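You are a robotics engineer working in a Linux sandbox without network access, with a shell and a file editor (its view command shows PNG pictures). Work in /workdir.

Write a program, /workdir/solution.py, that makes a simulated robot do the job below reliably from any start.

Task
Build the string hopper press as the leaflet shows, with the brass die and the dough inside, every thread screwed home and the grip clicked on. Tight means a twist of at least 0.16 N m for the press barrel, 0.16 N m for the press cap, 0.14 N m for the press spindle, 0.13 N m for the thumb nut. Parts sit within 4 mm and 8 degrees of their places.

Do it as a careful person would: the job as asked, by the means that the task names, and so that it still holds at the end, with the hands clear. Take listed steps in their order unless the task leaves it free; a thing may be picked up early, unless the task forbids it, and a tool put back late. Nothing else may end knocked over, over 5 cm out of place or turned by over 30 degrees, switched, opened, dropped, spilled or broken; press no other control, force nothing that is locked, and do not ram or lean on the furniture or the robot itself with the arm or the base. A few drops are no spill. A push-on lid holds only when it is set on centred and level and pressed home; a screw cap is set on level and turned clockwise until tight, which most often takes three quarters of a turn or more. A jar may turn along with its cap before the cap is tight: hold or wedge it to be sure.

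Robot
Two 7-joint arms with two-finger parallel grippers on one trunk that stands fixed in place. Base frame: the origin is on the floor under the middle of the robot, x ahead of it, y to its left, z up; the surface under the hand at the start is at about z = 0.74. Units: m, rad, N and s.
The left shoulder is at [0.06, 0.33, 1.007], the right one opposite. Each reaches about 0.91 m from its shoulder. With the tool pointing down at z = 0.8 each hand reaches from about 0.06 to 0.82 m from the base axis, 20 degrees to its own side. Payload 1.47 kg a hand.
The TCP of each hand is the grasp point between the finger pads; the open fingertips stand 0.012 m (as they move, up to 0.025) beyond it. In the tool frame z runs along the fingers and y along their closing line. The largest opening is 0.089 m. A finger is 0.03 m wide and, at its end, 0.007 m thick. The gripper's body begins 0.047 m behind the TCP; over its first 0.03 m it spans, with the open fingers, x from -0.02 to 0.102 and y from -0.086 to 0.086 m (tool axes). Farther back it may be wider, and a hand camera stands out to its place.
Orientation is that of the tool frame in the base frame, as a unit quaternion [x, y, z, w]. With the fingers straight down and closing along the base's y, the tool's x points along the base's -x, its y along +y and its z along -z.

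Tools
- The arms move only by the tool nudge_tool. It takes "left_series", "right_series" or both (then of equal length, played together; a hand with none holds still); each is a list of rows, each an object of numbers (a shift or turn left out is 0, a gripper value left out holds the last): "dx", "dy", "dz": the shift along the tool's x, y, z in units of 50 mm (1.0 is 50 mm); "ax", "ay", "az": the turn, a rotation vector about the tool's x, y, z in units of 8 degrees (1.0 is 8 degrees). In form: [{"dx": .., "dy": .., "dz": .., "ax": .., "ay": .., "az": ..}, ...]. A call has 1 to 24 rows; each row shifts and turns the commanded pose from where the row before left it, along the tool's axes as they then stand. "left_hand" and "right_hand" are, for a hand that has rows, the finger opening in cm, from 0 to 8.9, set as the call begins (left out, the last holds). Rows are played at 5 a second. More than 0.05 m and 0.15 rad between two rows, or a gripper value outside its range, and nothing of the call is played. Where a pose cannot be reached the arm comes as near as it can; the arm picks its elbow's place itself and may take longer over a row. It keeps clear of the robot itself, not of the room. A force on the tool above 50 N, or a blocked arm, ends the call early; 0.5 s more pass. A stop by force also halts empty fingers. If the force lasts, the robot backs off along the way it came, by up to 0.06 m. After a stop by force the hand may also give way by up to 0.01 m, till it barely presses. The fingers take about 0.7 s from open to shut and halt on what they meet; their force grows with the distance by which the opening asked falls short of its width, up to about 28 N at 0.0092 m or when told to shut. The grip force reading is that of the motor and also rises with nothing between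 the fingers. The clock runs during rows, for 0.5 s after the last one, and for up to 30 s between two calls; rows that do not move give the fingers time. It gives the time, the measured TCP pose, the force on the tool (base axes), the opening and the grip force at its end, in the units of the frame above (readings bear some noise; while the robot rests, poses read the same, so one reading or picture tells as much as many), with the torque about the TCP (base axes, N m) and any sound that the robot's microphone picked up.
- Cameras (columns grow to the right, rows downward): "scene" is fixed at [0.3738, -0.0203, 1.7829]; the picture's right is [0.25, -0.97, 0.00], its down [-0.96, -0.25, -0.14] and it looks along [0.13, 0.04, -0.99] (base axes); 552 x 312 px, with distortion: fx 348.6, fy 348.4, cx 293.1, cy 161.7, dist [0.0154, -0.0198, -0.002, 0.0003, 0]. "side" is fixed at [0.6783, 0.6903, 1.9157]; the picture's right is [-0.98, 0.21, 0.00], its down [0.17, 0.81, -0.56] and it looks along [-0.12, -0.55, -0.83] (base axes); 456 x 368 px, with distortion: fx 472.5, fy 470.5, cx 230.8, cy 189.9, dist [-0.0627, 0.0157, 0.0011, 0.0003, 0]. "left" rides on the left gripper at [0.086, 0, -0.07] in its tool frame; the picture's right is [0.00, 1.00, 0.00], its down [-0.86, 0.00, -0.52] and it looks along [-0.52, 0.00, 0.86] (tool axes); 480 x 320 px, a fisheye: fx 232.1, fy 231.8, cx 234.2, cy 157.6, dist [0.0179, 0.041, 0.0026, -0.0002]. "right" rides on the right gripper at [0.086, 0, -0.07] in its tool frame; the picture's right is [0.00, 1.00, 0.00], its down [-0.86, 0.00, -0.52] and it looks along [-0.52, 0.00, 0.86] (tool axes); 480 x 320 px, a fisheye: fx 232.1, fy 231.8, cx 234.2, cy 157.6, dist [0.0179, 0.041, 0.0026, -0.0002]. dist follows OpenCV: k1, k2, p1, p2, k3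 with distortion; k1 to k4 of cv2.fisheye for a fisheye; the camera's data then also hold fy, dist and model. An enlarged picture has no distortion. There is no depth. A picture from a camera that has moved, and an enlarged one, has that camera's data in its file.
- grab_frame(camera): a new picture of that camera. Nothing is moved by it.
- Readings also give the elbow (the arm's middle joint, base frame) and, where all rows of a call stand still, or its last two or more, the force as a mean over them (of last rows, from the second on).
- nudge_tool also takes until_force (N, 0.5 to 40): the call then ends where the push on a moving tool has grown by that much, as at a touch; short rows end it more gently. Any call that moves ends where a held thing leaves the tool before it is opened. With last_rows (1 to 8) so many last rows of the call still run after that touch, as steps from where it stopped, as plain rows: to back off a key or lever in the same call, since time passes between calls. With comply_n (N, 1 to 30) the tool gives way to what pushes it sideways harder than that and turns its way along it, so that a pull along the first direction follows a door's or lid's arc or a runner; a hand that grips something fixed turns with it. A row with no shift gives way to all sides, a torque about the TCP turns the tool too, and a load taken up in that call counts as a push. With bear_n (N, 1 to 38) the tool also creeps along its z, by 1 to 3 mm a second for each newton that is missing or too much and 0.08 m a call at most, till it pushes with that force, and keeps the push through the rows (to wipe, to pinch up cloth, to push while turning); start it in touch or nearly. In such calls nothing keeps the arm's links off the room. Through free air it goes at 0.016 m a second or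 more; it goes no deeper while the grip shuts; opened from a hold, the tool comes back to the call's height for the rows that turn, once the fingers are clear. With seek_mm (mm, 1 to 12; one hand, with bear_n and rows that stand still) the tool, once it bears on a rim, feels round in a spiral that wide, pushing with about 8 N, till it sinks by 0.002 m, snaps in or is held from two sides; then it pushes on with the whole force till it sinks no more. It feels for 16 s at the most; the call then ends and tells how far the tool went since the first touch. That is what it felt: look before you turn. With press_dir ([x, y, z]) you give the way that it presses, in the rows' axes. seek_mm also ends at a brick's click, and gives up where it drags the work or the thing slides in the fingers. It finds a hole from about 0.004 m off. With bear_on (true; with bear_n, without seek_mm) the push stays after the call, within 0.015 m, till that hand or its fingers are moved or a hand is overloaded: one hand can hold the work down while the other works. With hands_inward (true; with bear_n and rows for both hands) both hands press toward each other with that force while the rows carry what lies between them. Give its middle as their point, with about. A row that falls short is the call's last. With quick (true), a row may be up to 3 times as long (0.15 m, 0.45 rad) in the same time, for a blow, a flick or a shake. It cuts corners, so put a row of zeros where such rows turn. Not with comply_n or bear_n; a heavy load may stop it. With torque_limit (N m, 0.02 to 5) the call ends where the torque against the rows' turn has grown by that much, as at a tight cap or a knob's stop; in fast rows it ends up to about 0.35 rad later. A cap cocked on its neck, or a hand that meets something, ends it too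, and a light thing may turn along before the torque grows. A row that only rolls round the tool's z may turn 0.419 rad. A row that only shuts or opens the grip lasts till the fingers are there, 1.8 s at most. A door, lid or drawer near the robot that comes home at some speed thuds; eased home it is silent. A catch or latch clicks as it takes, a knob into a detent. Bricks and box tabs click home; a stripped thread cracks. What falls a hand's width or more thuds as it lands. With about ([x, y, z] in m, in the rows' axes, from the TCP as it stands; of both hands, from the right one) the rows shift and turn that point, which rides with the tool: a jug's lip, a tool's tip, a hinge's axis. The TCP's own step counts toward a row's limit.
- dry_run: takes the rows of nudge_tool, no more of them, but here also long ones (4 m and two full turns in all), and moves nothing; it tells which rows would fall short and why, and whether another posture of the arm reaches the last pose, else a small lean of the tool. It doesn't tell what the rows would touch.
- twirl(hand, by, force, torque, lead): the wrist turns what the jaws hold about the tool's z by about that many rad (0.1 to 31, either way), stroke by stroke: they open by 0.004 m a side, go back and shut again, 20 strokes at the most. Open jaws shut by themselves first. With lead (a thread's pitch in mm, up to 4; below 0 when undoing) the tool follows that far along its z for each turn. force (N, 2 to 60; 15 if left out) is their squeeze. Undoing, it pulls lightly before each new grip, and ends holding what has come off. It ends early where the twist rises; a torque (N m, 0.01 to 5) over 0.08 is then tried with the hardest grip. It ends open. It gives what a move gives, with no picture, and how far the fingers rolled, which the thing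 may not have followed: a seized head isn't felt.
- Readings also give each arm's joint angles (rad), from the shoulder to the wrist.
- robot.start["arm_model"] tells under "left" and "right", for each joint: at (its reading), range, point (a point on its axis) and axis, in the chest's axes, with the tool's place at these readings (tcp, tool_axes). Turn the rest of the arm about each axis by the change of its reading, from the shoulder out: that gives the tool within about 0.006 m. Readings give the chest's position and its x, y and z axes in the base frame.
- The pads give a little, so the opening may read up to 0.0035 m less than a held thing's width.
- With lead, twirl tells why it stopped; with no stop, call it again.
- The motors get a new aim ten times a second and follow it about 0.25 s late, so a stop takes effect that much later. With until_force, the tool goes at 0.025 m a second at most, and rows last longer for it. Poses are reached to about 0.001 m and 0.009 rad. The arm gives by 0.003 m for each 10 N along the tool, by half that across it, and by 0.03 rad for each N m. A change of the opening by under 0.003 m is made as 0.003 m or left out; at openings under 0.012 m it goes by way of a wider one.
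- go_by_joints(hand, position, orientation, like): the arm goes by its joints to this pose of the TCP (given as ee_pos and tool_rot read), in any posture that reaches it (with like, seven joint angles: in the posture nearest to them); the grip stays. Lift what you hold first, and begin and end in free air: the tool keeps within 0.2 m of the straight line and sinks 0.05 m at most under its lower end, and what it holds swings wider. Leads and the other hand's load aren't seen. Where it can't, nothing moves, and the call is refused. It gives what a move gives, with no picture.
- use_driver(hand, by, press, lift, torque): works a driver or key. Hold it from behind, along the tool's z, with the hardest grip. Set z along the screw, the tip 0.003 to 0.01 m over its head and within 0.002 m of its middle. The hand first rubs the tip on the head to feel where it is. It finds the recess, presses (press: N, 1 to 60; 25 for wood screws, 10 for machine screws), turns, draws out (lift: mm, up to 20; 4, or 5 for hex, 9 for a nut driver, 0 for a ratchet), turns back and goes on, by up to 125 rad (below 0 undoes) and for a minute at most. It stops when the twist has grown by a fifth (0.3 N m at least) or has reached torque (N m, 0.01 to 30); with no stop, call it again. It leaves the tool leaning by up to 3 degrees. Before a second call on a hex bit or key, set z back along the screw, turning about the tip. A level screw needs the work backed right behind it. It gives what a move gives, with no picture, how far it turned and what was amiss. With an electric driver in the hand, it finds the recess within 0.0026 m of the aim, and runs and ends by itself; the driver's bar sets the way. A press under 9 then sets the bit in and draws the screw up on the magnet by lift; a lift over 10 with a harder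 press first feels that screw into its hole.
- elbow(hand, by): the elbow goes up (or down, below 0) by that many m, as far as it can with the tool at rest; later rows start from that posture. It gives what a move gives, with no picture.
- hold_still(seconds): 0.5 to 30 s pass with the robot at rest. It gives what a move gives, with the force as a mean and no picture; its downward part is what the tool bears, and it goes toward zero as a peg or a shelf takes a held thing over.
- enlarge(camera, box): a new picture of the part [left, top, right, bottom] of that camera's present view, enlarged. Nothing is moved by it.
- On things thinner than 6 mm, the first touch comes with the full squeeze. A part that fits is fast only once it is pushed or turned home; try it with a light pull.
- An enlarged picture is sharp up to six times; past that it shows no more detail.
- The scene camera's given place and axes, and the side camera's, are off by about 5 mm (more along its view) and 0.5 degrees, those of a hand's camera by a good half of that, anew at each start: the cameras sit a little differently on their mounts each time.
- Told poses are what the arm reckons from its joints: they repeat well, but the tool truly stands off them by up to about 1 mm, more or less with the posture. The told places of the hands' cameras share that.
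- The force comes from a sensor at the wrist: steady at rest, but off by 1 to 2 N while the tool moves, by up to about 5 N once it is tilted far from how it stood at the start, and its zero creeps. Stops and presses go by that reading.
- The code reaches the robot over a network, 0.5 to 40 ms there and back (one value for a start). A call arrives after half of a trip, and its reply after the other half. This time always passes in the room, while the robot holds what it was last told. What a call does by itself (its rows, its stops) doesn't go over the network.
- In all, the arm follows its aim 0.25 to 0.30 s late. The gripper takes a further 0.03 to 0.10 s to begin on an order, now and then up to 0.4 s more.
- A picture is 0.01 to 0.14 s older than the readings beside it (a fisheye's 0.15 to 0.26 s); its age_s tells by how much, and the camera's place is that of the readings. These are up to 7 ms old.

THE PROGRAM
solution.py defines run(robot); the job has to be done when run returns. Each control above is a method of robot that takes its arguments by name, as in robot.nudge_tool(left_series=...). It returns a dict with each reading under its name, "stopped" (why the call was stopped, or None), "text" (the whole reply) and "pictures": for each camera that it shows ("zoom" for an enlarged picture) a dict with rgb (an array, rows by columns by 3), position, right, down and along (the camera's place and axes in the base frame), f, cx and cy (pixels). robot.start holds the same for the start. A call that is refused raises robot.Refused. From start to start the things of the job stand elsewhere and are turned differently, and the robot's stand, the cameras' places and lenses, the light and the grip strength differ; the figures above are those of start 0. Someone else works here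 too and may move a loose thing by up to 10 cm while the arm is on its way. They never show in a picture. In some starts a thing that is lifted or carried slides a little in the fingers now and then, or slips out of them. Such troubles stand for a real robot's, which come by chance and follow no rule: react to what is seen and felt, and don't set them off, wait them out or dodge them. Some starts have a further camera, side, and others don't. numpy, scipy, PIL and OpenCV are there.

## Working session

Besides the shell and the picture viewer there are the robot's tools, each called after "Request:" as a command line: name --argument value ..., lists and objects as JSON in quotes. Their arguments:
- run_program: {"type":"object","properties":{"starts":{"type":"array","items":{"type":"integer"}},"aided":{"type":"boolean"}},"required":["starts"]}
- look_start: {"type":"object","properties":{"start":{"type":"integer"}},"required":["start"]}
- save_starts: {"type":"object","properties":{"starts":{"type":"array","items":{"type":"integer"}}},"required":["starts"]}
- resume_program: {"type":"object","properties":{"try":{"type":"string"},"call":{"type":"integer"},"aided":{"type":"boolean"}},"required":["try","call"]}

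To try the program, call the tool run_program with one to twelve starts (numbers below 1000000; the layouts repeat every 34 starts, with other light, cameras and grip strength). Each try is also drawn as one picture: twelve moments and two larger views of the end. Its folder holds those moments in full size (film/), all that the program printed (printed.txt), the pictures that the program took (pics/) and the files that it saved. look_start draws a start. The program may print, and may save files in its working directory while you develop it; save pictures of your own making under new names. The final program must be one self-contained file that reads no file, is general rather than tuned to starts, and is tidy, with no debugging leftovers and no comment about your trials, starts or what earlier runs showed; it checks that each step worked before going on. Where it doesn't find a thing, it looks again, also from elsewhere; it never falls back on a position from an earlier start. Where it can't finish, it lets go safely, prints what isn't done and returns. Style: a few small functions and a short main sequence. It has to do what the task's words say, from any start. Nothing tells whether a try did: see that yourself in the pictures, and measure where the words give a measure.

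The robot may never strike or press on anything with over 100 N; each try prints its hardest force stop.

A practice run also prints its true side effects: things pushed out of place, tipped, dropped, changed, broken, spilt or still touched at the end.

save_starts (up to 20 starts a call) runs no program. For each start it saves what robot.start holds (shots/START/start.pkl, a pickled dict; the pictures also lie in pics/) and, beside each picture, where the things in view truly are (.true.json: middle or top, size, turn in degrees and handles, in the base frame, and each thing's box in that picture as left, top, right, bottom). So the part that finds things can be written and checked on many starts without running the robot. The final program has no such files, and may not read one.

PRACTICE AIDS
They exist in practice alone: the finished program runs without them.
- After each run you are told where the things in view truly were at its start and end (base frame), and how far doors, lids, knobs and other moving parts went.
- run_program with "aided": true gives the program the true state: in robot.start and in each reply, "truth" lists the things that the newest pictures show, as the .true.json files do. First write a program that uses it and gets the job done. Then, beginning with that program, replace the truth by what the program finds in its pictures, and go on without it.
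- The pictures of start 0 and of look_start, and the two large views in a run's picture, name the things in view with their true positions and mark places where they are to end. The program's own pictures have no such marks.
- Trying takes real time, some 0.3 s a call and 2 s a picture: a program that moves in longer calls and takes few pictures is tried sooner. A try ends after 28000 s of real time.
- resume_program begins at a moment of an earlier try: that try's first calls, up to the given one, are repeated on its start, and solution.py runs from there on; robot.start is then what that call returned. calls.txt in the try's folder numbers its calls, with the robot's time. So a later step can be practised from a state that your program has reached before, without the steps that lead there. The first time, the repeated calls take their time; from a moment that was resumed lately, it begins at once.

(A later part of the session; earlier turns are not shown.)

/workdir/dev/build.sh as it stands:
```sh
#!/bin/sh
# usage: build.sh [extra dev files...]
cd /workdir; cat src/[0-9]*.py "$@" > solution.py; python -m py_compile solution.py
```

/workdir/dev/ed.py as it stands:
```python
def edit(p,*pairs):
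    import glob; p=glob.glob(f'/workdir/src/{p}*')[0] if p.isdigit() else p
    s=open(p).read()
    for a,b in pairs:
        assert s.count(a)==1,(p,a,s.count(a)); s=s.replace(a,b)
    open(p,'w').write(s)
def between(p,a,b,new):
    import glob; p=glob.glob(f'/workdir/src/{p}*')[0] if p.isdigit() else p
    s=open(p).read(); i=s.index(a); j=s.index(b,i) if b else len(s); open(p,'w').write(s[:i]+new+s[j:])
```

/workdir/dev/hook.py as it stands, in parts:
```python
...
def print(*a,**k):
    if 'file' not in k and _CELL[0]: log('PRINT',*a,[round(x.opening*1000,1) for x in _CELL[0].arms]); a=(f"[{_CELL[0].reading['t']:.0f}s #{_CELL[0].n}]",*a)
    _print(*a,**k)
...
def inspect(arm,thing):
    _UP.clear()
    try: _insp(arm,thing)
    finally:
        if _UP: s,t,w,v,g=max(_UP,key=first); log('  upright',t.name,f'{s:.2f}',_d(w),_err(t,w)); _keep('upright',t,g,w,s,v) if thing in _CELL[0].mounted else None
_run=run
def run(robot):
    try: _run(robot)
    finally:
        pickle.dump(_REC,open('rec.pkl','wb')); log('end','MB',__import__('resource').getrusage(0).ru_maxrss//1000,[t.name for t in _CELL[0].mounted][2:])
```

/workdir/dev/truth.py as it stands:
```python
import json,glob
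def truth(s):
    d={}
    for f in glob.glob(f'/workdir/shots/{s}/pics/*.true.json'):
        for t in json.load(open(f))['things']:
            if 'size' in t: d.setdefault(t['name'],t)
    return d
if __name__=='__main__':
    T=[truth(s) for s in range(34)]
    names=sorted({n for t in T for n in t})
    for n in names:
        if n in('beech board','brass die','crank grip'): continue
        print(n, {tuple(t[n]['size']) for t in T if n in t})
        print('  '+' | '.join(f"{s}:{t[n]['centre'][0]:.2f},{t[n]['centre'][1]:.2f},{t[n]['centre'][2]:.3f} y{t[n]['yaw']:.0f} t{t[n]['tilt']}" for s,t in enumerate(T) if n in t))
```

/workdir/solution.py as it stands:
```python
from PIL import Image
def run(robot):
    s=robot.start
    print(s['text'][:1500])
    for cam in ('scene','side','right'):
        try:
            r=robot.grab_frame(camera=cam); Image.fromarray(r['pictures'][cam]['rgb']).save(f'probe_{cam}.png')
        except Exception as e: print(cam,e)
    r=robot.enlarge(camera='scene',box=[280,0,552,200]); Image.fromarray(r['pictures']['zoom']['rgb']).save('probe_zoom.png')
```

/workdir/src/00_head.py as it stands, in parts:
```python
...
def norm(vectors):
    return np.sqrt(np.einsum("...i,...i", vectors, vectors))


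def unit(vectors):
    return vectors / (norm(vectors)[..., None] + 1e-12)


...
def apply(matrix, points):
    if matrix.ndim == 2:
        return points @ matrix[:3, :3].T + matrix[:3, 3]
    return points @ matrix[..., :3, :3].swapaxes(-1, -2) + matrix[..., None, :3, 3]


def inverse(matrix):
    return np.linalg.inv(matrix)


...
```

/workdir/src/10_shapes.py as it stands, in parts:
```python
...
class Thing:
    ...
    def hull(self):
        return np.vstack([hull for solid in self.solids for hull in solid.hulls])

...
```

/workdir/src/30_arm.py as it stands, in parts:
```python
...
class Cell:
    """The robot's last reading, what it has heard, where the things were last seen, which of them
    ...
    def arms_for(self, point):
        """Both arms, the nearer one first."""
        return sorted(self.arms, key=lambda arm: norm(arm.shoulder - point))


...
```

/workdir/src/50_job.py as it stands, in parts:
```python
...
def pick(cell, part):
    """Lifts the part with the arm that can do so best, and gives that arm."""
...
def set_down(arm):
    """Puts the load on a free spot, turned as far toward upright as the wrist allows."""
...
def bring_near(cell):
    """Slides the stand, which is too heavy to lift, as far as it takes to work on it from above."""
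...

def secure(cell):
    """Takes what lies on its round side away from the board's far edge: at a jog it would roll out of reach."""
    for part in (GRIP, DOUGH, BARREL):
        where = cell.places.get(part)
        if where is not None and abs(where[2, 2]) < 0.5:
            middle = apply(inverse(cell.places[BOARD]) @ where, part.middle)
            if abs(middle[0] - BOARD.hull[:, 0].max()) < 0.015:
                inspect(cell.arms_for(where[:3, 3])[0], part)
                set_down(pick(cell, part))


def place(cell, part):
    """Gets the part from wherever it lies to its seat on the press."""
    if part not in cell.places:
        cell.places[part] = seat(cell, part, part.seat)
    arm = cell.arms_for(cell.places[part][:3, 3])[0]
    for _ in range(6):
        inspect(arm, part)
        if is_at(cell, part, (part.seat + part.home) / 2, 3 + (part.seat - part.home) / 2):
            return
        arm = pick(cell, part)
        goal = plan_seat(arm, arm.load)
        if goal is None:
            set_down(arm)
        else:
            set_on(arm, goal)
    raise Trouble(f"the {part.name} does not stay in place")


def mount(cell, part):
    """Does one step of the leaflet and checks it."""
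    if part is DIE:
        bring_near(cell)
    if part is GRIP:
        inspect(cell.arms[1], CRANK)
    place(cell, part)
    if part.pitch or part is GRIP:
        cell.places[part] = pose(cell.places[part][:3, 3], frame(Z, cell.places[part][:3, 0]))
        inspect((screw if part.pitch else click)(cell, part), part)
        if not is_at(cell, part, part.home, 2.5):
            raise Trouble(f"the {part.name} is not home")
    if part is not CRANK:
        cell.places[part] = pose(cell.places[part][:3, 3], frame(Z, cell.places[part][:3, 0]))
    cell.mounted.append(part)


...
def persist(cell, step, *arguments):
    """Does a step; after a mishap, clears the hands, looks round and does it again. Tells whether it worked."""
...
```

```bash
cd /workdir && cat runs/02[5-9]*/printed.txt runs/03[0-6]*/printed.txt | grep Trouble | sed 's/^\[[^]]*\] //' | cut -c1-90 | sort | uniq -c | sort -rn; grep -h "fit calibrate\|fit approach stand" runs/03*/log.txt | awk '{print}' | grep -E "moved \[ *-?[0-9]{2,}" | cut -c1-150
```

```text
     22 Trouble: the brass die is not where it was
     12 Trouble: the thumb nut is out of reach
     11 Trouble: no way to take hold of the grip
     10 Trouble: the barrel is not where it was
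     10 Trouble: stopped in row 3 (right hand): the arm was blocked (hand on something outside); t
      8 Trouble: the thumb nut is not where it was
      6 Trouble: the fingers missed the barrel
      6 Trouble: stopped (right hand): the held thing left the tool; the commanded pose is now the
      6 Trouble: stopped (left hand): the held thing left the tool; the commanded pose is now the 
      5 Trouble: the piston is not where it was
      5 Trouble: the crank is not where it was
      5 Trouble: no free way for the right arm
      4 Trouble: the dough is not where it was
      4 Trouble: stopped in row 5 (right hand): the held thing left the tool; the commanded pose i
      4 Trouble: no way to take hold of the dough
      3 Trouble: the spindle is not where it was
      3 Trouble: stopped in row 3 (left hand): the arm was blocked (hand on something outside); th
      3 Trouble: no way to take hold of the brass die
      2 Trouble: the thumb nut has turned in the fingers
      2 Trouble: the grip is not where it was
      2 Trouble: the fingers missed the dough
      2 Trouble: the fingers missed the brass die
      2 Trouble: the cap is not where it was
      2 Trouble: stopped in row 4 (left hand): the held thing left the tool; the commanded pose is
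      2 Trouble: no free way for the left arm
      1 Trouble: the thumb nut is not in the fingers as it was
      1 Trouble: the grip does not stay in place
      1 Trouble: the fingers missed the piston
      1 Trouble: the fingers missed the cap
      1 Trouble: the dough has turned in the fingers
      1 Trouble: the dough has slipped in the fingers
      1 Trouble: the brass die does not stay in place
      1 Trouble: the barrel is not home
      1 Trouble: stopped in row 5 (left hand): the held thing left the tool; the commanded pose is
      1 Trouble: stopped in row 4 (left hand): the arm was blocked (hand on something outside); th
      1 Trouble: stopped in row 13 (left hand): the held thing left the tool; the commanded pose i
      1 Trouble: stopped in row 1 (right hand): the arm was blocked; the commanded pose is now the
      1 Trouble: stopped (right hand): the arm was blocked; the commanded pose is now the measured
      1 Trouble: stopped (right hand): the arm was blocked (hand on something outside); the comman
      1 Trouble: stopped (left hand): the arm was blocked (hand on something outside); the command
      1 Trouble: no way to take hold of the spindle
      1 <run_path>.Trouble: too many mishaps
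      1     raise Trouble("too many mishaps")
```

```bash
cd /workdir && grep -c "blocked" runs/02[5-9]*/printed.txt runs/03[0-6]*/printed.txt | grep -v ":0"; export OMP_NUM_THREADS=1 OPENBLAS_NUM_THREADS=1 && python3 - <<'EOF'
import sys; sys.path.insert(0,'dev')
from ed import *
between('50','def secure(cell):','def place(','''def may_roll_off(cell, part):
    """Whether the part lies on its round side at the board's far edge, where a jog would send it out of reach."""
    where = cell.places[part]
    gap = apply(inverse(cell.places[BOARD]) @ where, part.middle)[0] - BOARD.hull[:, 0].max()
    return part in (BARREL, DOUGH, GRIP) and abs(where[2, 2]) < 0.5 and abs(gap) < 0.015


def lies_behind(cell, part):
    """Whether the part lies so far behind the press that this, half built, would be in the arm's way."""
    middle = apply(cell.places[part], part.middle)
    shoulder = cell.arms_for(middle)[0].shoulder
    way = (middle - shoulder) * (X + Y)
    aside = np.cross(unit(way), cell.places[STAND][:3, 3] - shoulder)[2]
    return part not in (DIE, BARREL) and norm(way) > 0.77 and abs(aside) < 0.08


def fetch(cell, at_risk):
    """Takes the parts that are at this risk to free spots."""
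    for part in PARTS:
        if part in cell.places and at_risk(cell, part):
            inspect(cell.arms_for(cell.places[part][:3, 3])[0], part)
            set_down(pick(cell, part))


''')
edit('50',('''    if part is DIE:
        bring_near(cell)
''',''))
between('50','def run(robot):',None,'''def run(robot):
    cell = Cell(robot)
    if persist(cell, set_up):
        persist(cell, fetch, may_roll_off)
        persist(cell, bring_near)
        persist(cell, fetch, lies_behind)
        if all(persist(cell, mount, part) for part in PARTS) and not persist(cell, check_threads):
            print("Not done: the last check that the threads are tight")
    persist(cell, clear_hands)
    for part in PARTS:
        if part not in cell.mounted:
            print(f"Not done: the {part.name} is not mounted")
''')
EOF
sh dev/build.sh dev/hook.py
```

```text
runs/026_start5/printed.txt:17
runs/036_start45/printed.txt:1
```

```bash
cd /workdir && grep -A14 "fingers missed the dough" runs/036_start43/log.txt | cut -c1-200; grep -B9 -A12 "dough has slipped" runs/036_start36/log.txt | cut -c1-200; grep -h "lower" runs/03[0-6]*/log.txt | grep -v "True" | cut -c1-140; echo; for r in runs/03[0-6]*/log.txt; do awk '/mount dough/{f=1} /mount piston/{f=0} f&&/grasp|lower|seek/{printf "%s | ", substr($0,index($0,"]")+2,62)} END{print ""}' $r; done | sed 's/cpu 0//g; s/force \[[^|]*|/|/g' | cut -c1-230
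```

```text
[443s #212] PRINT Trouble: the fingers missed the dough [51.5, 88.6]
[443s #212] clear_hands
[448s #214] survey
[462s #224] recognise dough 0.90 [-0.2  1.2 -0.1]; iston 1.04 [-0.4  1.4  0.2]; cap 1.09 [ 0.3  0.9 -2. ]; indle 0.80 [ 0.6 -0.4  1.9]; crank 1.04 [-0.3  0.4 -1.3]; b nut 0.86 [76.6  6.8 -0.6]; grip 0
[488s #234] recognise indle 0.75 [ 0.8 -0.1  0.2]; b nut 0.33 [76.4  6.3 -0.6]; r die 0.94  FOUND ['star die', 'spindle'] cpu 9
[505s #241] recognise indle 0.79 [ 0.5 -0.1  0.5]; b nut 0.88 [0.3 1.4 0.4]; r die 0.94  FOUND ['star die', 'thumb nut', 'spindle'] cpu 12
[505s #241] mount dough
[527s #249]   seen dough [0.98, 0.98, 0.22, 0.26, 0.24, 0.26, 0.98, 0.98, 0.98, 0.98, 0.98, 0.98, 0.98] [719.6 334.3 760.1] tilt 90.1 yaw -178 moved [ 0.1 -1.9  0.1] ERR [-0.1 -0.7  0. ]
[527s #249] plan_hold left dough cost 3.9 w 40/52 lean 30 slant 60 tip [ 0.4 -7.6 35.2] cpu 1
[527s #249] plan_seat left [602.9 -18.7 894.5] tilt 0.0 yaw -30 cpu 0
[537s #254]   fit approach dough 1.03 moved [ 0.2 -0.4 -0. ] turned [ 0.1  0.  -0.1] ERR [ 0.1 -1.1  0. ]
[541s #257] grasp left w 35.6 f 2.9 cpu 0
[543s #258] plan_seat left [602.9 -18.7 894.5] tilt 0.0 yaw 120 cpu 0
[543s #258] set_on left
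[548s #262]   fit measure_press barrel 1.01 moved [-0.2  0.4  0. ] turned [ 0. -0. -0.] ERR [-0.3  0.7  0.4]
[410s #208] plan_seat left [605.6 -28.4 895. ] tilt 0.0 yaw -2 cpu 0
[419s #212]   fit approach dough 0.94 moved [ 0.2 -0.1  0.1] turned [-0.1  0.1 -0. ] ERR [0.2 0.  0.2]
[424s #215] grasp left w 36.5 f 2.4 cpu 0
[425s #216] plan_seat left [605.6 -28.4 895. ] tilt 0.0 yaw -62 cpu 0
[425s #216] set_on left
[429s #219]   fit measure_press barrel 0.97 moved [-0.8 -1.2  0.1] turned [0. 0. 0.] ERR [-1.3 -0.6 -0.3]
[435s #223]   stop nudge_tool stopped in row 11 (left hand): the force on the tool changed
[454s #224]   seek ['the left tool went since the first touch: [-0.0017, 0.004, 0.0001]']
[456s #225] lower left False off [-2.   3.5 -0.9] force [0.  0.3 0. ] cpu 0
[459s #228] PRINT Trouble: the dough has slipped in the fingers [34.9, 87.7]
[459s #228] clear_hands
[465s #230] survey
[478s #240] recognise dough 0.49 [-39.  252.2 -99.4]; iston 1.03 [ 0.3  0.8 -0.2]; cap 1.13 [0.8 1.2 0.6]; indle 0.87 [0.6 0.3 2.1]; crank 1.01 [ 1.5 -0.4  2.7]; b nut 0.88 [1.  1.6 0.8]; grip 0.75 [-
[503s #250] recognise dough 0.48 [ -39.6  252.5 -100.4]; grip 0.80 [ 0.6 -0.1 -0.8]; r die 0.88  FOUND ['star die', 'grip'] cpu 6
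[516s #257] recognise dough 0.40 [ -37.5  252.1 -109.6]; r die 0.88  FOUND ['star die'] cpu 6
[533s #267] recognise dough 0.48 [ -40.2  252.4 -100.3]; r die 0.89  FOUND ['star die'] cpu 7
[549s #274] recognise dough 0.48 [ -40.3  252.4 -100.3]; r die 0.89  FOUND ['star die'] cpu 7
[549s #274] mount dough
[563s #280]   seen dough [0.84, 0.83] [604.6 -28.1 850.1] tilt 2.9 yaw -32 moved [ 0.   2.6 -0. ] ERR [-0.2 -0.   0. ]
[563s #280]   upright dough 0.91 [604.9 -26.7 849.9] tilt 0.0 yaw -31 ERR [-0.1  0.3 -0.1]
[563s #280] mount piston
[575s #288]   seen piston [1.02, 0.99, 0.02, 1.01, 0.99, 0.1, 0.83, 1.02, 1.02, 1.02, 0.83, 0.83, 0.83] [639.6 153.9 750.5] tilt 0.1 yaw -15 moved [ 0.3 -0.9  0.4] ERR [ 0.6 -0.1  0.2]
[212s #118] lower left False off [-0.2  1.3  3.4] force [-2.   2.1 -1.4] cpu 0
[652s #303] lower left False off [ 1.3 -0.9  2.9] force [-1.1  1.   0.8] cpu 0
[456s #225] lower left False off [-2.   3.5 -0.9] force [0.  0.3 0. ] cpu 0
[369s #193] lower left False off [ -0.9   0.3 -12.6] force [0.5 0.1 0.1] cpu 0

grasp left w 36.0 f 2.0  | lower left True off [-0.1 -0.2 -1. ] | 
grasp left w 36.0 f 3.1  | lower left True off [-0.3 -0.7  0.8] | 
grasp left w 35.7 f 2.9  | lower left True off [-0.2 -0.4 -0.1] | 
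grasp left w 35.6 f 2.7  | lower left True off [-0.4  0.2  1.2] | 
grasp left w 35.6 f 2.7  | lower left True off [-0.  -0.2  0.2] | 
grasp left w 36.0 f 2.7  | lower left True off [ 0.  -0.  -0.1] | 
grasp left w 35.7 f 2.6  | lower left True off [ 0.2 -0.  -1.1] | 
grasp left w 35.7 f 2.9  | lower left True off [ 1.  -0.4 -0.5] | 
grasp left w 36.1 f 1.9  | lower left True off [-0.4 -0.1  0.5] | 
grasp left w 36.0 f 2.0  | lower left True off [-0.2 -0.2 -0.5] | 
grasp left w 36.4 f 2.0  | lower left True off [ 0.3 -0.5  0.7] | 
grasp left w 36.3 f 2.3  | lower left True off [ 0.5 -0.4 -0. ] | 
grasp left w 36.4 f 1.9  | grasp left w 36.0 f 2.3  | grasp left w 35.6 f 2.8  | lower left True off [ 0.3 -0.  -1.2] | 
grasp left w 35.9 f 2.4  | lower left True off [ 0.6 -0.4  0.2] | 
grasp left w 36.0 f 3.3  | lower left True off [ 0.5  0.3 -0.6] | 
grasp left w 35.5 f 2.3  | lower left True off [-0.2  0.6  0.2] | 
grasp left w 35.2 f 3.1  | lower left True off [ 0.9 -0.7 -0.6] | 
grasp left w 35.9 f 1.7  | lower left True off [-1.1  0.8 -0.6] | 
grasp left w 36.0 f 2.2  | lower left True off [ 0.3 -0.5 -0.6] | 
grasp left w 36.0 f 2.3  | lower left True off [-0.5 -1.3 -0.3] | 
grasp left w 35.3 f 2.5  | lower left True off [-0.3 -0.5 -1.1] | 
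grasp left w 36.5 f 2.4  |   seek ['the left tool went since the first touch: [-0.0017, 0 | lower left False off [-2.   3.5 -0.9] | 
grasp left w 36.0 f 2.4  | lower left True off [-0.   0.3 -0.4] | 
grasp left w 36.4 f 1.8  | grasp left w 36.0 f 1.9  | grasp left w 36.0 f 2.8  | lower left True off [ 1.1  0.2 -1. ] | 
grasp left w 36.0 f 2.7  | lower left True off [-0.2  0.1 -0.1] | 
grasp left w 35.6 f 2.9  | lower left True off [-0.3 -0.1  0.3] | 
grasp left w 36.1 f 2.4  | lower left True off [ 0.2  0.4 -1. ] | 
grasp left w 35.2 f 4.1  | lower left True off [ 0.6 -0.2 -1. ] | 
```

Request:
run_program --starts '[79,46,47,48,49,53,54]' --aided true

```text
start 79: the program ran to its end; ended at 1189 s after 508 calls; force stops 0; side effects: none; picture: runs/038_start79/film.png
truly, at the start (base frame, m): press stand middle [0.713, -0.097, 0.796], turned -90.0 degrees; brass die middle [0.553, -0.251, 0.754], turned -6.0 degrees; rice dough roll middle [0.718, 0.227, 0.762], turned -114.0 degrees; press piston middle [0.699, 0.069, 0.76], turned -168.0 degrees; press crank middle [0.594, -0.307, 0.762], turned -179.0 degrees; press barrel middle [0.827, 0.075, 0.777], turned 92.0 degrees; press cap middle [0.713, -0.251, 0.767], turned -137.0 degrees; press spindle middle [0.837, -0.071, 0.762], turned -173.0 degrees; thumb nut middle [0.641, -0.239, 0.759], turned -178.0 degrees; crank grip middle [0.838, -0.36, 0.761], turned -35.0 degrees; beech board middle [0.713, -0.097, 0.757], turned -90.0 degrees
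truly, at the end (base frame, m): press stand middle [0.63, -0.076, 0.796], turned -88.0 degrees; brass die middle [0.63, -0.076, 0.843], turned -48.0 degrees; rice dough roll middle [0.629, -0.077, 0.872], turned -115.0 degrees; press piston middle [0.631, -0.075, 0.904], turned -129.0 degrees; press crank middle [0.604, -0.086, 0.979], turned -161.0 degrees; press barrel middle [0.63, -0.076, 0.873], turned -155.0 degrees; press cap middle [0.63, -0.076, 0.92], turned -114.0 degrees; press spindle middle [0.63, -0.076, 0.953], turned 20.0 degrees; thumb nut middle [0.63, -0.076, 0.988], turned 173.0 degrees; crank grip middle [0.576, -0.095, 0.992], turned -86.0 degrees
[151s #87] Trouble: stopped in row 5 (right hand): the held thing left the tool; the commanded pose is now the measured one

start 46: the program ran to its end; ended at 1156 s after 483 calls; force stops 0; side effects: none; picture: runs/038_start46/film.png
truly, at the start (base frame, m): press stand middle [0.679, 0.045, 0.796], turned -174.0 degrees; brass die middle [0.542, 0.194, 0.757], turned 86.0 degrees; rice dough roll middle [0.651, 0.386, 0.762], turned -56.0 degrees; press piston middle [0.636, 0.175, 0.76], turned 34.0 degrees; press crank middle [0.513, -0.1, 0.762], turned -90.0 degrees; press barrel middle [0.729, 0.217, 0.777], turned 97.0 degrees; press cap middle [0.601, -0.149, 0.767], turned 107.0 degrees; press spindle middle [0.726, -0.118, 0.762], turned 44.0 degrees; thumb nut middle [0.595, -0.232, 0.759], turned 102.0 degrees; crank grip middle [0.688, -0.203, 0.761], turned -64.0 degrees; steel star die middle [0.523, 0.288, 0.757], turned 90.0 degrees
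truly, at the end (base frame, m): press stand middle [0.597, 0.003, 0.796], turned -170.0 degrees; brass die middle [0.598, 0.003, 0.843], turned 55.0 degrees; rice dough roll middle [0.598, 0.002, 0.872], turned -99.0 degrees; press piston middle [0.597, 0.002, 0.904], turned 5.0 degrees; press crank middle [0.57, -0.004, 0.979], turned -167.0 degrees; press barrel middle [0.597, 0.003, 0.873], turned -98.0 degrees; press cap middle [0.597, 0.003, 0.92], turned 102.0 degrees; press spindle middle [0.597, 0.003, 0.953], turned 104.0 degrees; thumb nut middle [0.597, 0.003, 0.988], turned 136.0 degrees; crank grip middle [0.541, -0.01, 0.992], turned -56.0 degrees

start 47: the program ran to its end; ended at 1150 s after 486 calls; force stops 0; side effects: none; picture: runs/038_start47/film.png
truly, at the start (base frame, m): press stand middle [0.641, 0.001, 0.796], turned 78.0 degrees; brass die middle [0.544, 0.156, 0.757], turned -172.0 degrees; rice dough roll middle [0.655, 0.274, 0.772], turned -56.0 degrees; press piston middle [0.608, 0.143, 0.76], turned 90.0 degrees; press crank middle [0.598, -0.328, 0.752], turned 35.0 degrees; press barrel middle [0.698, 0.143, 0.792], turned 90.0 degrees; press cap middle [0.595, -0.169, 0.767], turned -167.0 degrees; press spindle middle [0.73, -0.18, 0.762], turned 62.0 degrees; thumb nut middle [0.728, -0.282, 0.759], turned 3.0 degrees; crank grip middle [0.63, -0.235, 0.761], turned 111.0 degrees; steel star die middle [0.523, 0.238, 0.757], turned 90.0 degrees; beech board middle [0.613, 0.003, 0.757], turned -90.0 degrees
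truly, at the end (base frame, m): press stand middle [0.6, -0.018, 0.796], turned 77.0 degrees; brass die middle [0.599, -0.017, 0.843], turned 153.0 degrees; rice dough roll middle [0.598, -0.018, 0.872], turned -68.0 degrees; press piston middle [0.6, -0.018, 0.904], turned 52.0 degrees; press crank middle [0.578, 0.001, 0.979], turned 138.0 degrees; press barrel middle [0.6, -0.018, 0.873], turned 86.0 degrees; press cap middle [0.6, -0.018, 0.92], turned -156.0 degrees; press spindle middle [0.6, -0.018, 0.953], turned 139.0 degrees; thumb nut middle [0.6, -0.018, 0.988], turned -14.0 degrees; crank grip middle [0.556, 0.021, 0.992], turned -28.0 degrees
[1003s #407] Trouble: the grip is not where it was

start 48: the program ran to its end; ended at 1154 s after 479 calls; force stops 0; side effects: none; picture: runs/038_start48/film.png
truly, at the start (base frame, m): press stand middle [0.672, -0.048, 0.796], turned 89.0 degrees; brass die middle [0.479, 0.093, 0.757], turned 166.0 degrees; rice dough roll middle [0.66, 0.273, 0.762], turned -54.0 degrees; press piston middle [0.627, 0.137, 0.76], turned -9.0 degrees; press crank middle [0.53, -0.215, 0.762], turned -52.0 degrees; press barrel middle [0.724, 0.095, 0.777], turned -42.0 degrees; press cap middle [0.603, -0.187, 0.767], turned 90.0 degrees; press spindle middle [0.685, -0.241, 0.762], turned 67.0 degrees; thumb nut middle [0.651, -0.318, 0.759], turned 123.0 degrees; crank grip middle [0.578, -0.343, 0.761], turned -174.0 degrees; steel star die middle [0.523, 0.188, 0.757], turned 90.0 degrees; beech board middle [0.613, -0.047, 0.757], turned -90.0 degrees; green napkin middle [0.588, -0.613, 0.763], its own corners [[0.603, -0.617, 0.741], [0.621, -0.51, 0.741], [0.556, -0.545, 0.754],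 [0.571, -0.733, 0.741]], 23% lying open
truly, at the end (base frame, m): press stand middle [0.609, -0.041, 0.796], turned 89.0 degrees; brass die middle [0.609, -0.041, 0.843], turned 107.0 degrees; rice dough roll middle [0.609, -0.043, 0.872], turned -88.0 degrees; press piston middle [0.609, -0.042, 0.904], turned -35.0 degrees; press crank middle [0.581, -0.039, 0.979], turned 176.0 degrees; press barrel middle [0.609, -0.041, 0.873], turned -98.0 degrees; press cap middle [0.609, -0.041, 0.92], turned 95.0 degrees; press spindle middle [0.609, -0.041, 0.953], turned 87.0 degrees; thumb nut middle [0.609, -0.041, 0.988], turned 158.0 degrees; crank grip middle [0.551, -0.037, 0.992], turned -82.0 degrees

start 49: the program ran to its end; ended at 1146 s after 467 calls; force stops 0; side effects: none; picture: runs/038_start49/film.png
truly, at the start (base frame, m): press stand middle [0.605, 0.033, 0.796], turned -87.0 degrees; brass die middle [0.538, 0.178, 0.757], turned -128.0 degrees; rice dough roll middle [0.668, 0.274, 0.772], turned 112.0 degrees; press piston middle [0.734, 0.064, 0.76], turned -6.0 degrees; press crank middle [0.467, -0.147, 0.762], turned 26.0 degrees; press barrel middle [0.67, 0.204, 0.777], turned 122.0 degrees; press cap middle [0.602, -0.107, 0.767], turned 93.0 degrees; press spindle middle [0.729, -0.008, 0.762], turned -116.0 degrees; thumb nut middle [0.727, -0.224, 0.759], turned -38.0 degrees; crank grip middle [0.608, -0.263, 0.761], turned 117.0 degrees; steel star die middle [0.503, 0.263, 0.757], turned 93.0 degrees; beech board middle [0.605, 0.033, 0.757], turned -87.0 degrees
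truly, at the end (base frame, m): press stand middle [0.578, 0.027, 0.796], turned -87.0 degrees; brass die middle [0.579, 0.027, 0.843], turned -141.0 degrees; rice dough roll middle [0.579, 0.026, 0.872], turned 83.0 degrees; press piston middle [0.577, 0.027, 0.904], turned -37.0 degrees; press crank middle [0.564, 0.051, 0.979], turned 120.0 degrees; press barrel middle [0.578, 0.027, 0.873], turned 105.0 degrees; press cap middle [0.578, 0.027, 0.92], turned 102.0 degrees; press spindle middle [0.578, 0.027, 0.953], turned -59.0 degrees; thumb nut middle [0.578, 0.027, 0.988], turned -36.0 degrees; crank grip middle [0.549, 0.077, 0.992], turned 165.0 degrees

start 53: the program crashed; ended at 1209 s after 527 calls; force stops 0; side effects: none; picture: runs/038_start53/film.png
truly, at the start (base frame, m): press stand middle [0.663, 0.053, 0.796], turned -90.0 degrees; brass die middle [0.598, 0.188, 0.757], turned 1.0 degrees; rice dough roll middle [0.679, 0.278, 0.772], turned -22.0 degrees; press piston middle [0.658, 0.193, 0.76], turned 90.0 degrees; press crank middle [0.661, -0.191, 0.762], turned -161.0 degrees; press barrel middle [0.748, 0.193, 0.792], turned 90.0 degrees; press cap middle [0.653, -0.087, 0.767], turned 90.0 degrees; press spindle middle [0.71, -0.089, 0.762], turned 30.0 degrees; thumb nut middle [0.76, -0.238, 0.759], turned -155.0 degrees; crank grip middle [0.712, -0.278, 0.751], turned -74.0 degrees; green napkin middle [0.638, -0.513, 0.763], its own corners [[0.653, -0.517, 0.741], [0.671, -0.41, 0.741], [0.606, -0.445, 0.754], [0.621, -0.633, 0.741]], 23% lying open; beech board middle [0.663, 0.053, 0.757], turned -90.0 degrees
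truly, at the end (base frame, m): press stand middle [0.595, 0.016, 0.796], turned -80.0 degrees; brass die middle [0.594, 0.016, 0.843], turned -20.0 degrees; rice dough roll middle [0.595, 0.014, 0.872], turned -42.0 degrees; press piston middle [0.595, 0.016, 0.904], turned 67.0 degrees; press crank middle [0.571, 0.0, 0.979], turned -147.0 degrees; press barrel middle [0.595, 0.016, 0.873], turned 85.0 degrees; press cap middle [0.595, 0.016, 0.92], turned 102.0 degrees; press spindle middle [0.595, 0.016, 0.953], turned 123.0 degrees; thumb nut middle [0.595, 0.016, 0.988], turned -152.0 degrees; crank grip middle [0.592, -0.26, 0.751], turned 85.0 degrees; beech board middle [0.661, 0.052, 0.757], turned -90.0 degrees; string hopper press leaflet middle [0.94, 0.019, 0.873], turned -90.0 degrees; steel star die middle [0.571, 0.287, 0.757], turned 90.0 degrees
32(np.clip(pixels, -4000, 4000) * 16), thing.hull_starts):
Traceback (most recent call last):
  File "solution.py", line 1710, in run
    try: _run(robot)
         ~~~~^^^^^^^
  File "solution.py", line 1605, in run
    if all(persist(cell, mount, part) for part in PARTS) and not persist(cell, check_threads):
       ~~~^^^^^^^^^^^^^^^^^^^^^^^^^^^^^^^^^^^^^^^^^^^^^^
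  File "solution.py", line 1605, in <genexpr>
    if all(persist(cell, mount, part) for part in PARTS) and not persist(cell, check_threads):
           ~~~~~~~^^^^^^^^^^^^^^^^^^^
  File "solution.py", line 1591, in persist
    survey(cell)
    ~~~~~~^^^^^^
  File "solution.py", line 1689, in g
    r=f(*a,**k)
  File "solution.py", line 1217, in survey
    find_loose_things(cell, views)
    ~~~~~~~~~~~~~~~~~^^^^^^^^^^^^^
  File "solution.py", line 1192, in find_loose_things
    scores = recognise(sought, views, cell.places, cell.refuted)
  File "solution.py", line 1689, in g
    r=f(*a,**k)
  File "solution.py", line 640, in recognise
    for thing in things for score, _, where in candidates(thing, views, places, 4)]
                                               ~~~~~~~~~~^^^^^^^^^^^^^^^^^^^^^^^^^
  File "solution.py", line 1674, in candidates
    c=_cand(thing,views,places,count,expected)
  File "solution.py", line 621, in candidates
    found = [rated(where) for where in chosen]
             ~~~~~^^^^^^^
  File "solution.py", line 609, in rated
    score, where = fit(thing, guess, near, 3 * MM + thing.radius / 12, (10, 2, tilt if tumbles else 0.01, 15))
                   ~~~^^^^^^^^^^^^^^^^^^^^^^^^^^^^^^^^^^^^^^^^^^^^^^^^^^^^^^^^^^^^^^^^^^^^^^^^^^^^^^^^^^^^^^^^
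  File "solution.py", line 1659, in fit
    s,w=_fit(thing,where,views,*a,**k); who=traceback.extract_stack(limit=2)[0].name
        ~~~~^^^^^^^^^^^^^^^^^^^^^^^^^^
  File "solution.py", line 511, in fit
    found = [find_edges(thing, where, view, width, width < max(0.8 * MM, 1.5 * finest)) for view in views]
             ~~~~~~~~~~^^^^^^^^^^^^^^^^^^^^^^^^^^^^^^^^^^^^^^^^^^^^^^^^^^^^^^^^^^^^^^^^
  File "solution.py", line 469, in find_edges
    offsets, span = np.arange(-30, 31) * step, max(round(1 / step), 1)
                                                   ~~~~~^^^^^^^^^^
ValueError: cannot convert float NaN to integer

start 54: the program ran to its end; ended at 1205 s after 474 calls; force stops 0; side effects: none; picture: runs/038_start54/film.png
truly, at the start (base frame, m): press stand middle [0.613, 0.053, 0.796], turned -90.0 degrees; brass die middle [0.494, 0.205, 0.757], turned 63.0 degrees; rice dough roll middle [0.606, 0.286, 0.772], turned -178.0 degrees; press piston middle [0.74, 0.053, 0.76], turned 121.0 degrees; press crank middle [0.662, -0.193, 0.762], turned -9.0 degrees; press barrel middle [0.729, 0.193, 0.777], turned -144.0 degrees; press cap middle [0.599, -0.117, 0.767], turned 73.0 degrees; press spindle middle [0.752, -0.042, 0.762], turned -143.0 degrees; thumb nut middle [0.609, -0.242, 0.759], turned -22.0 degrees; crank grip middle [0.487, -0.141, 0.761], turned 144.0 degrees; steel star die middle [0.523, 0.288, 0.757], turned 90.0 degrees; beech board middle [0.613, 0.053, 0.757], turned -90.0 degrees
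truly, at the end (base frame, m): press stand middle [0.576, 0.031, 0.796], turned -90.0 degrees; brass die middle [0.576, 0.031, 0.843], turned 20.0 degrees; rice dough roll middle [0.575, 0.032, 0.872], turned 141.0 degrees; press piston middle [0.576, 0.031, 0.904], turned 131.0 degrees; press crank middle [0.548, 0.034, 0.979], turned 174.0 degrees; press barrel middle [0.576, 0.031, 0.873], turned 31.0 degrees; press cap middle [0.576, 0.031, 0.92], turned 83.0 degrees; press spindle middle [0.576, 0.031, 0.953], turned -95.0 degrees; thumb nut middle [0.576, 0.031, 0.988], turned 6.0 degrees; crank grip middle [0.518, 0.037, 0.992], turned 109.0 degrees
```

```bash
cd /workdir; head -c 1500 runs/038_start53/printed.txt; grep -n "PRINT\|stop go\|blocked" runs/038_start53/log.txt | cut -c1-200; tail -25 runs/038_start53/log.txt | cut -c1-220; python3 - <<'EOF'
import sys; sys.path.insert(0,'/workdir/dev')
from truth import truth
T=truth(19); print({k:(v['centre'],v['yaw']) for k,v in T.items() if 'leaf' in k or 'star' in k or 'board' in k})
EOF
```

```text
[305s #154] Trouble: stopped in row 2 (left hand): the held thing left the tool; the commanded pose is now the measured one
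[408s #217] Trouble: the fingers missed the piston
[1165s #495] Trouble: stopped in row 5 (right hand): the held thing left the tool; the commanded pose is now the measured one
numpy/_core/fromnumeric.py:3860: RuntimeWarning: Mean of empty slice.
  return _methods._mean(a, axis=axis, dtype=dtype,
numpy/_core/_methods.py:136: RuntimeWarning: invalid value encountered in divide
  ret = um.true_divide(
[1195s #515] Trouble: the stand is not where it was
solution.py:441: RuntimeWarning: invalid value encountered in cast
  for hull in np.split(np.int32(np.clip(pixels, -4000, 4000) * 16), thing.hull_starts):
Traceback (most recent call last):
  File "solution.py", line 1710, in run
    try: _run(robot)
         ~~~~^^^^^^^
  File "solution.py", line 1605, in run
    if all(persist(cell, mount, part) for part in PARTS) and not persist(cell, check_threads):
       ~~~^^^^^^^^^^^^^^^^^^^^^^^^^^^^^^^^^^^^^^^^^^^^^^
  File "solution.py", line 1605, in <genexpr>
    52:[305s #154] PRINT Trouble: stopped in row 2 (left hand): the held thing left the tool; the commanded pose is now the measured one [35.6, 88.9]
76:[408s #217] PRINT Trouble: the fingers missed the piston [26.0, 88.9]
201:[1165s #495] PRINT Trouble: stopped in row 5 (right hand): the held thing left the tool; the commanded pose is now the measured one [87.6, 0.0]
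205:[1195s #515] PRINT Trouble: the stand is not where it was [87.6, 87.9]
[959s #458] screw thumb nut
[964s #462]   fit approach thumb nut 0.62 moved [ 0.1 -0.8  0. ] turned [ 0. -0.  0.] ERR [-0.9 -0.8  0.1]
[1028s #465]    ['fingers rolled: 18.675']
[1097s #466]    ['fingers rolled: 18.675']
[1116s #467]   stop twirl the twist at the wrist rose to the torque asked for
[1116s #467]    ['fingers rolled: 0.367', 'stopped: the twist at the wrist rose to the torque asked for']
[1125s #474]   seen thumb nut [0.67, 0.36] [594.6  15.  978.9] tilt 0.9 yaw 5 moved [ 0.4 -0.2 -1.5] ERR [-0.4 -0.9 -0.2]
[1125s #474]   upright thumb nut 0.67 [594.5  15.1 978.8] tilt 0.0 yaw 5 ERR [-0.5 -0.9 -0.2]
[1125s #474] mount grip
[1132s #480]   upright crank 0.95 [594.9  15.6 967.4] tilt 0.0 yaw -147 ERR [-0.1  0.2 -0. ]
[1142s #486]   seen grip [0.67, 0.77, 0.78, 0.78, 0.66, 0.67, 0.67, 0.78, 0.77, 0.77, 0.52, 0.51, 0.52] [ 729.5 -276.   751.4] tilt 87.9 yaw -82 moved [-0.1 -0.6  0.6] ERR [ 0.6 -0.5  1. ]
[1142s #486] plan_hold right grip cost 7.2 w 22/34 lean 20 slant 75 tip [-0.2 -0.9 17.2] cpu 5
[1142s #486] plan_seat right [546.1 -15.8 977.9] tilt 0.0 yaw -147 cpu 0
[1151s #487] plan_hold left grip none cpu 3
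[1159s #491]   fit approach grip 0.67 moved [-0.5  0.3  0. ] turned [-0.   0.1 -0.1] ERR [ 0.2 -0.2  1. ]
[1164s #494] grasp right w 22.9 f 28.2 cpu 0
[1165s #495]   stop nudge_tool stopped in row 5 (right hand): the held thing left the tool; the commanded pose is now the measured one
[1165s #495] PRINT Trouble: stopped in row 5 (right hand): the held thing left the tool; the commanded pose is now the measured one [87.6, 0.0]
[1165s #495] clear_hands
[1172s #497] survey
[1195s #515]   seen stand [-0.36] [ 630.3 -509.9  749.4] tilt 0.0 yaw 1 moved [-6.4  0.4 -0.6] ERR [  35.3 -525.9   -0.6]
[1195s #515] PRINT Trouble: the stand is not where it was [87.6, 87.9]
[1195s #515] clear_hands
[1200s #517] survey
[1209s #527] end MB 588 ['brass die', 'barrel', 'dough', 'piston', 'cap', 'spindle', 'crank', 'thumb nut']
{'steel star die': ([0.573, 0.288, 0.757], 90.0), 'beech board': ([0.663, 0.053, 0.757], -90.0)}
```

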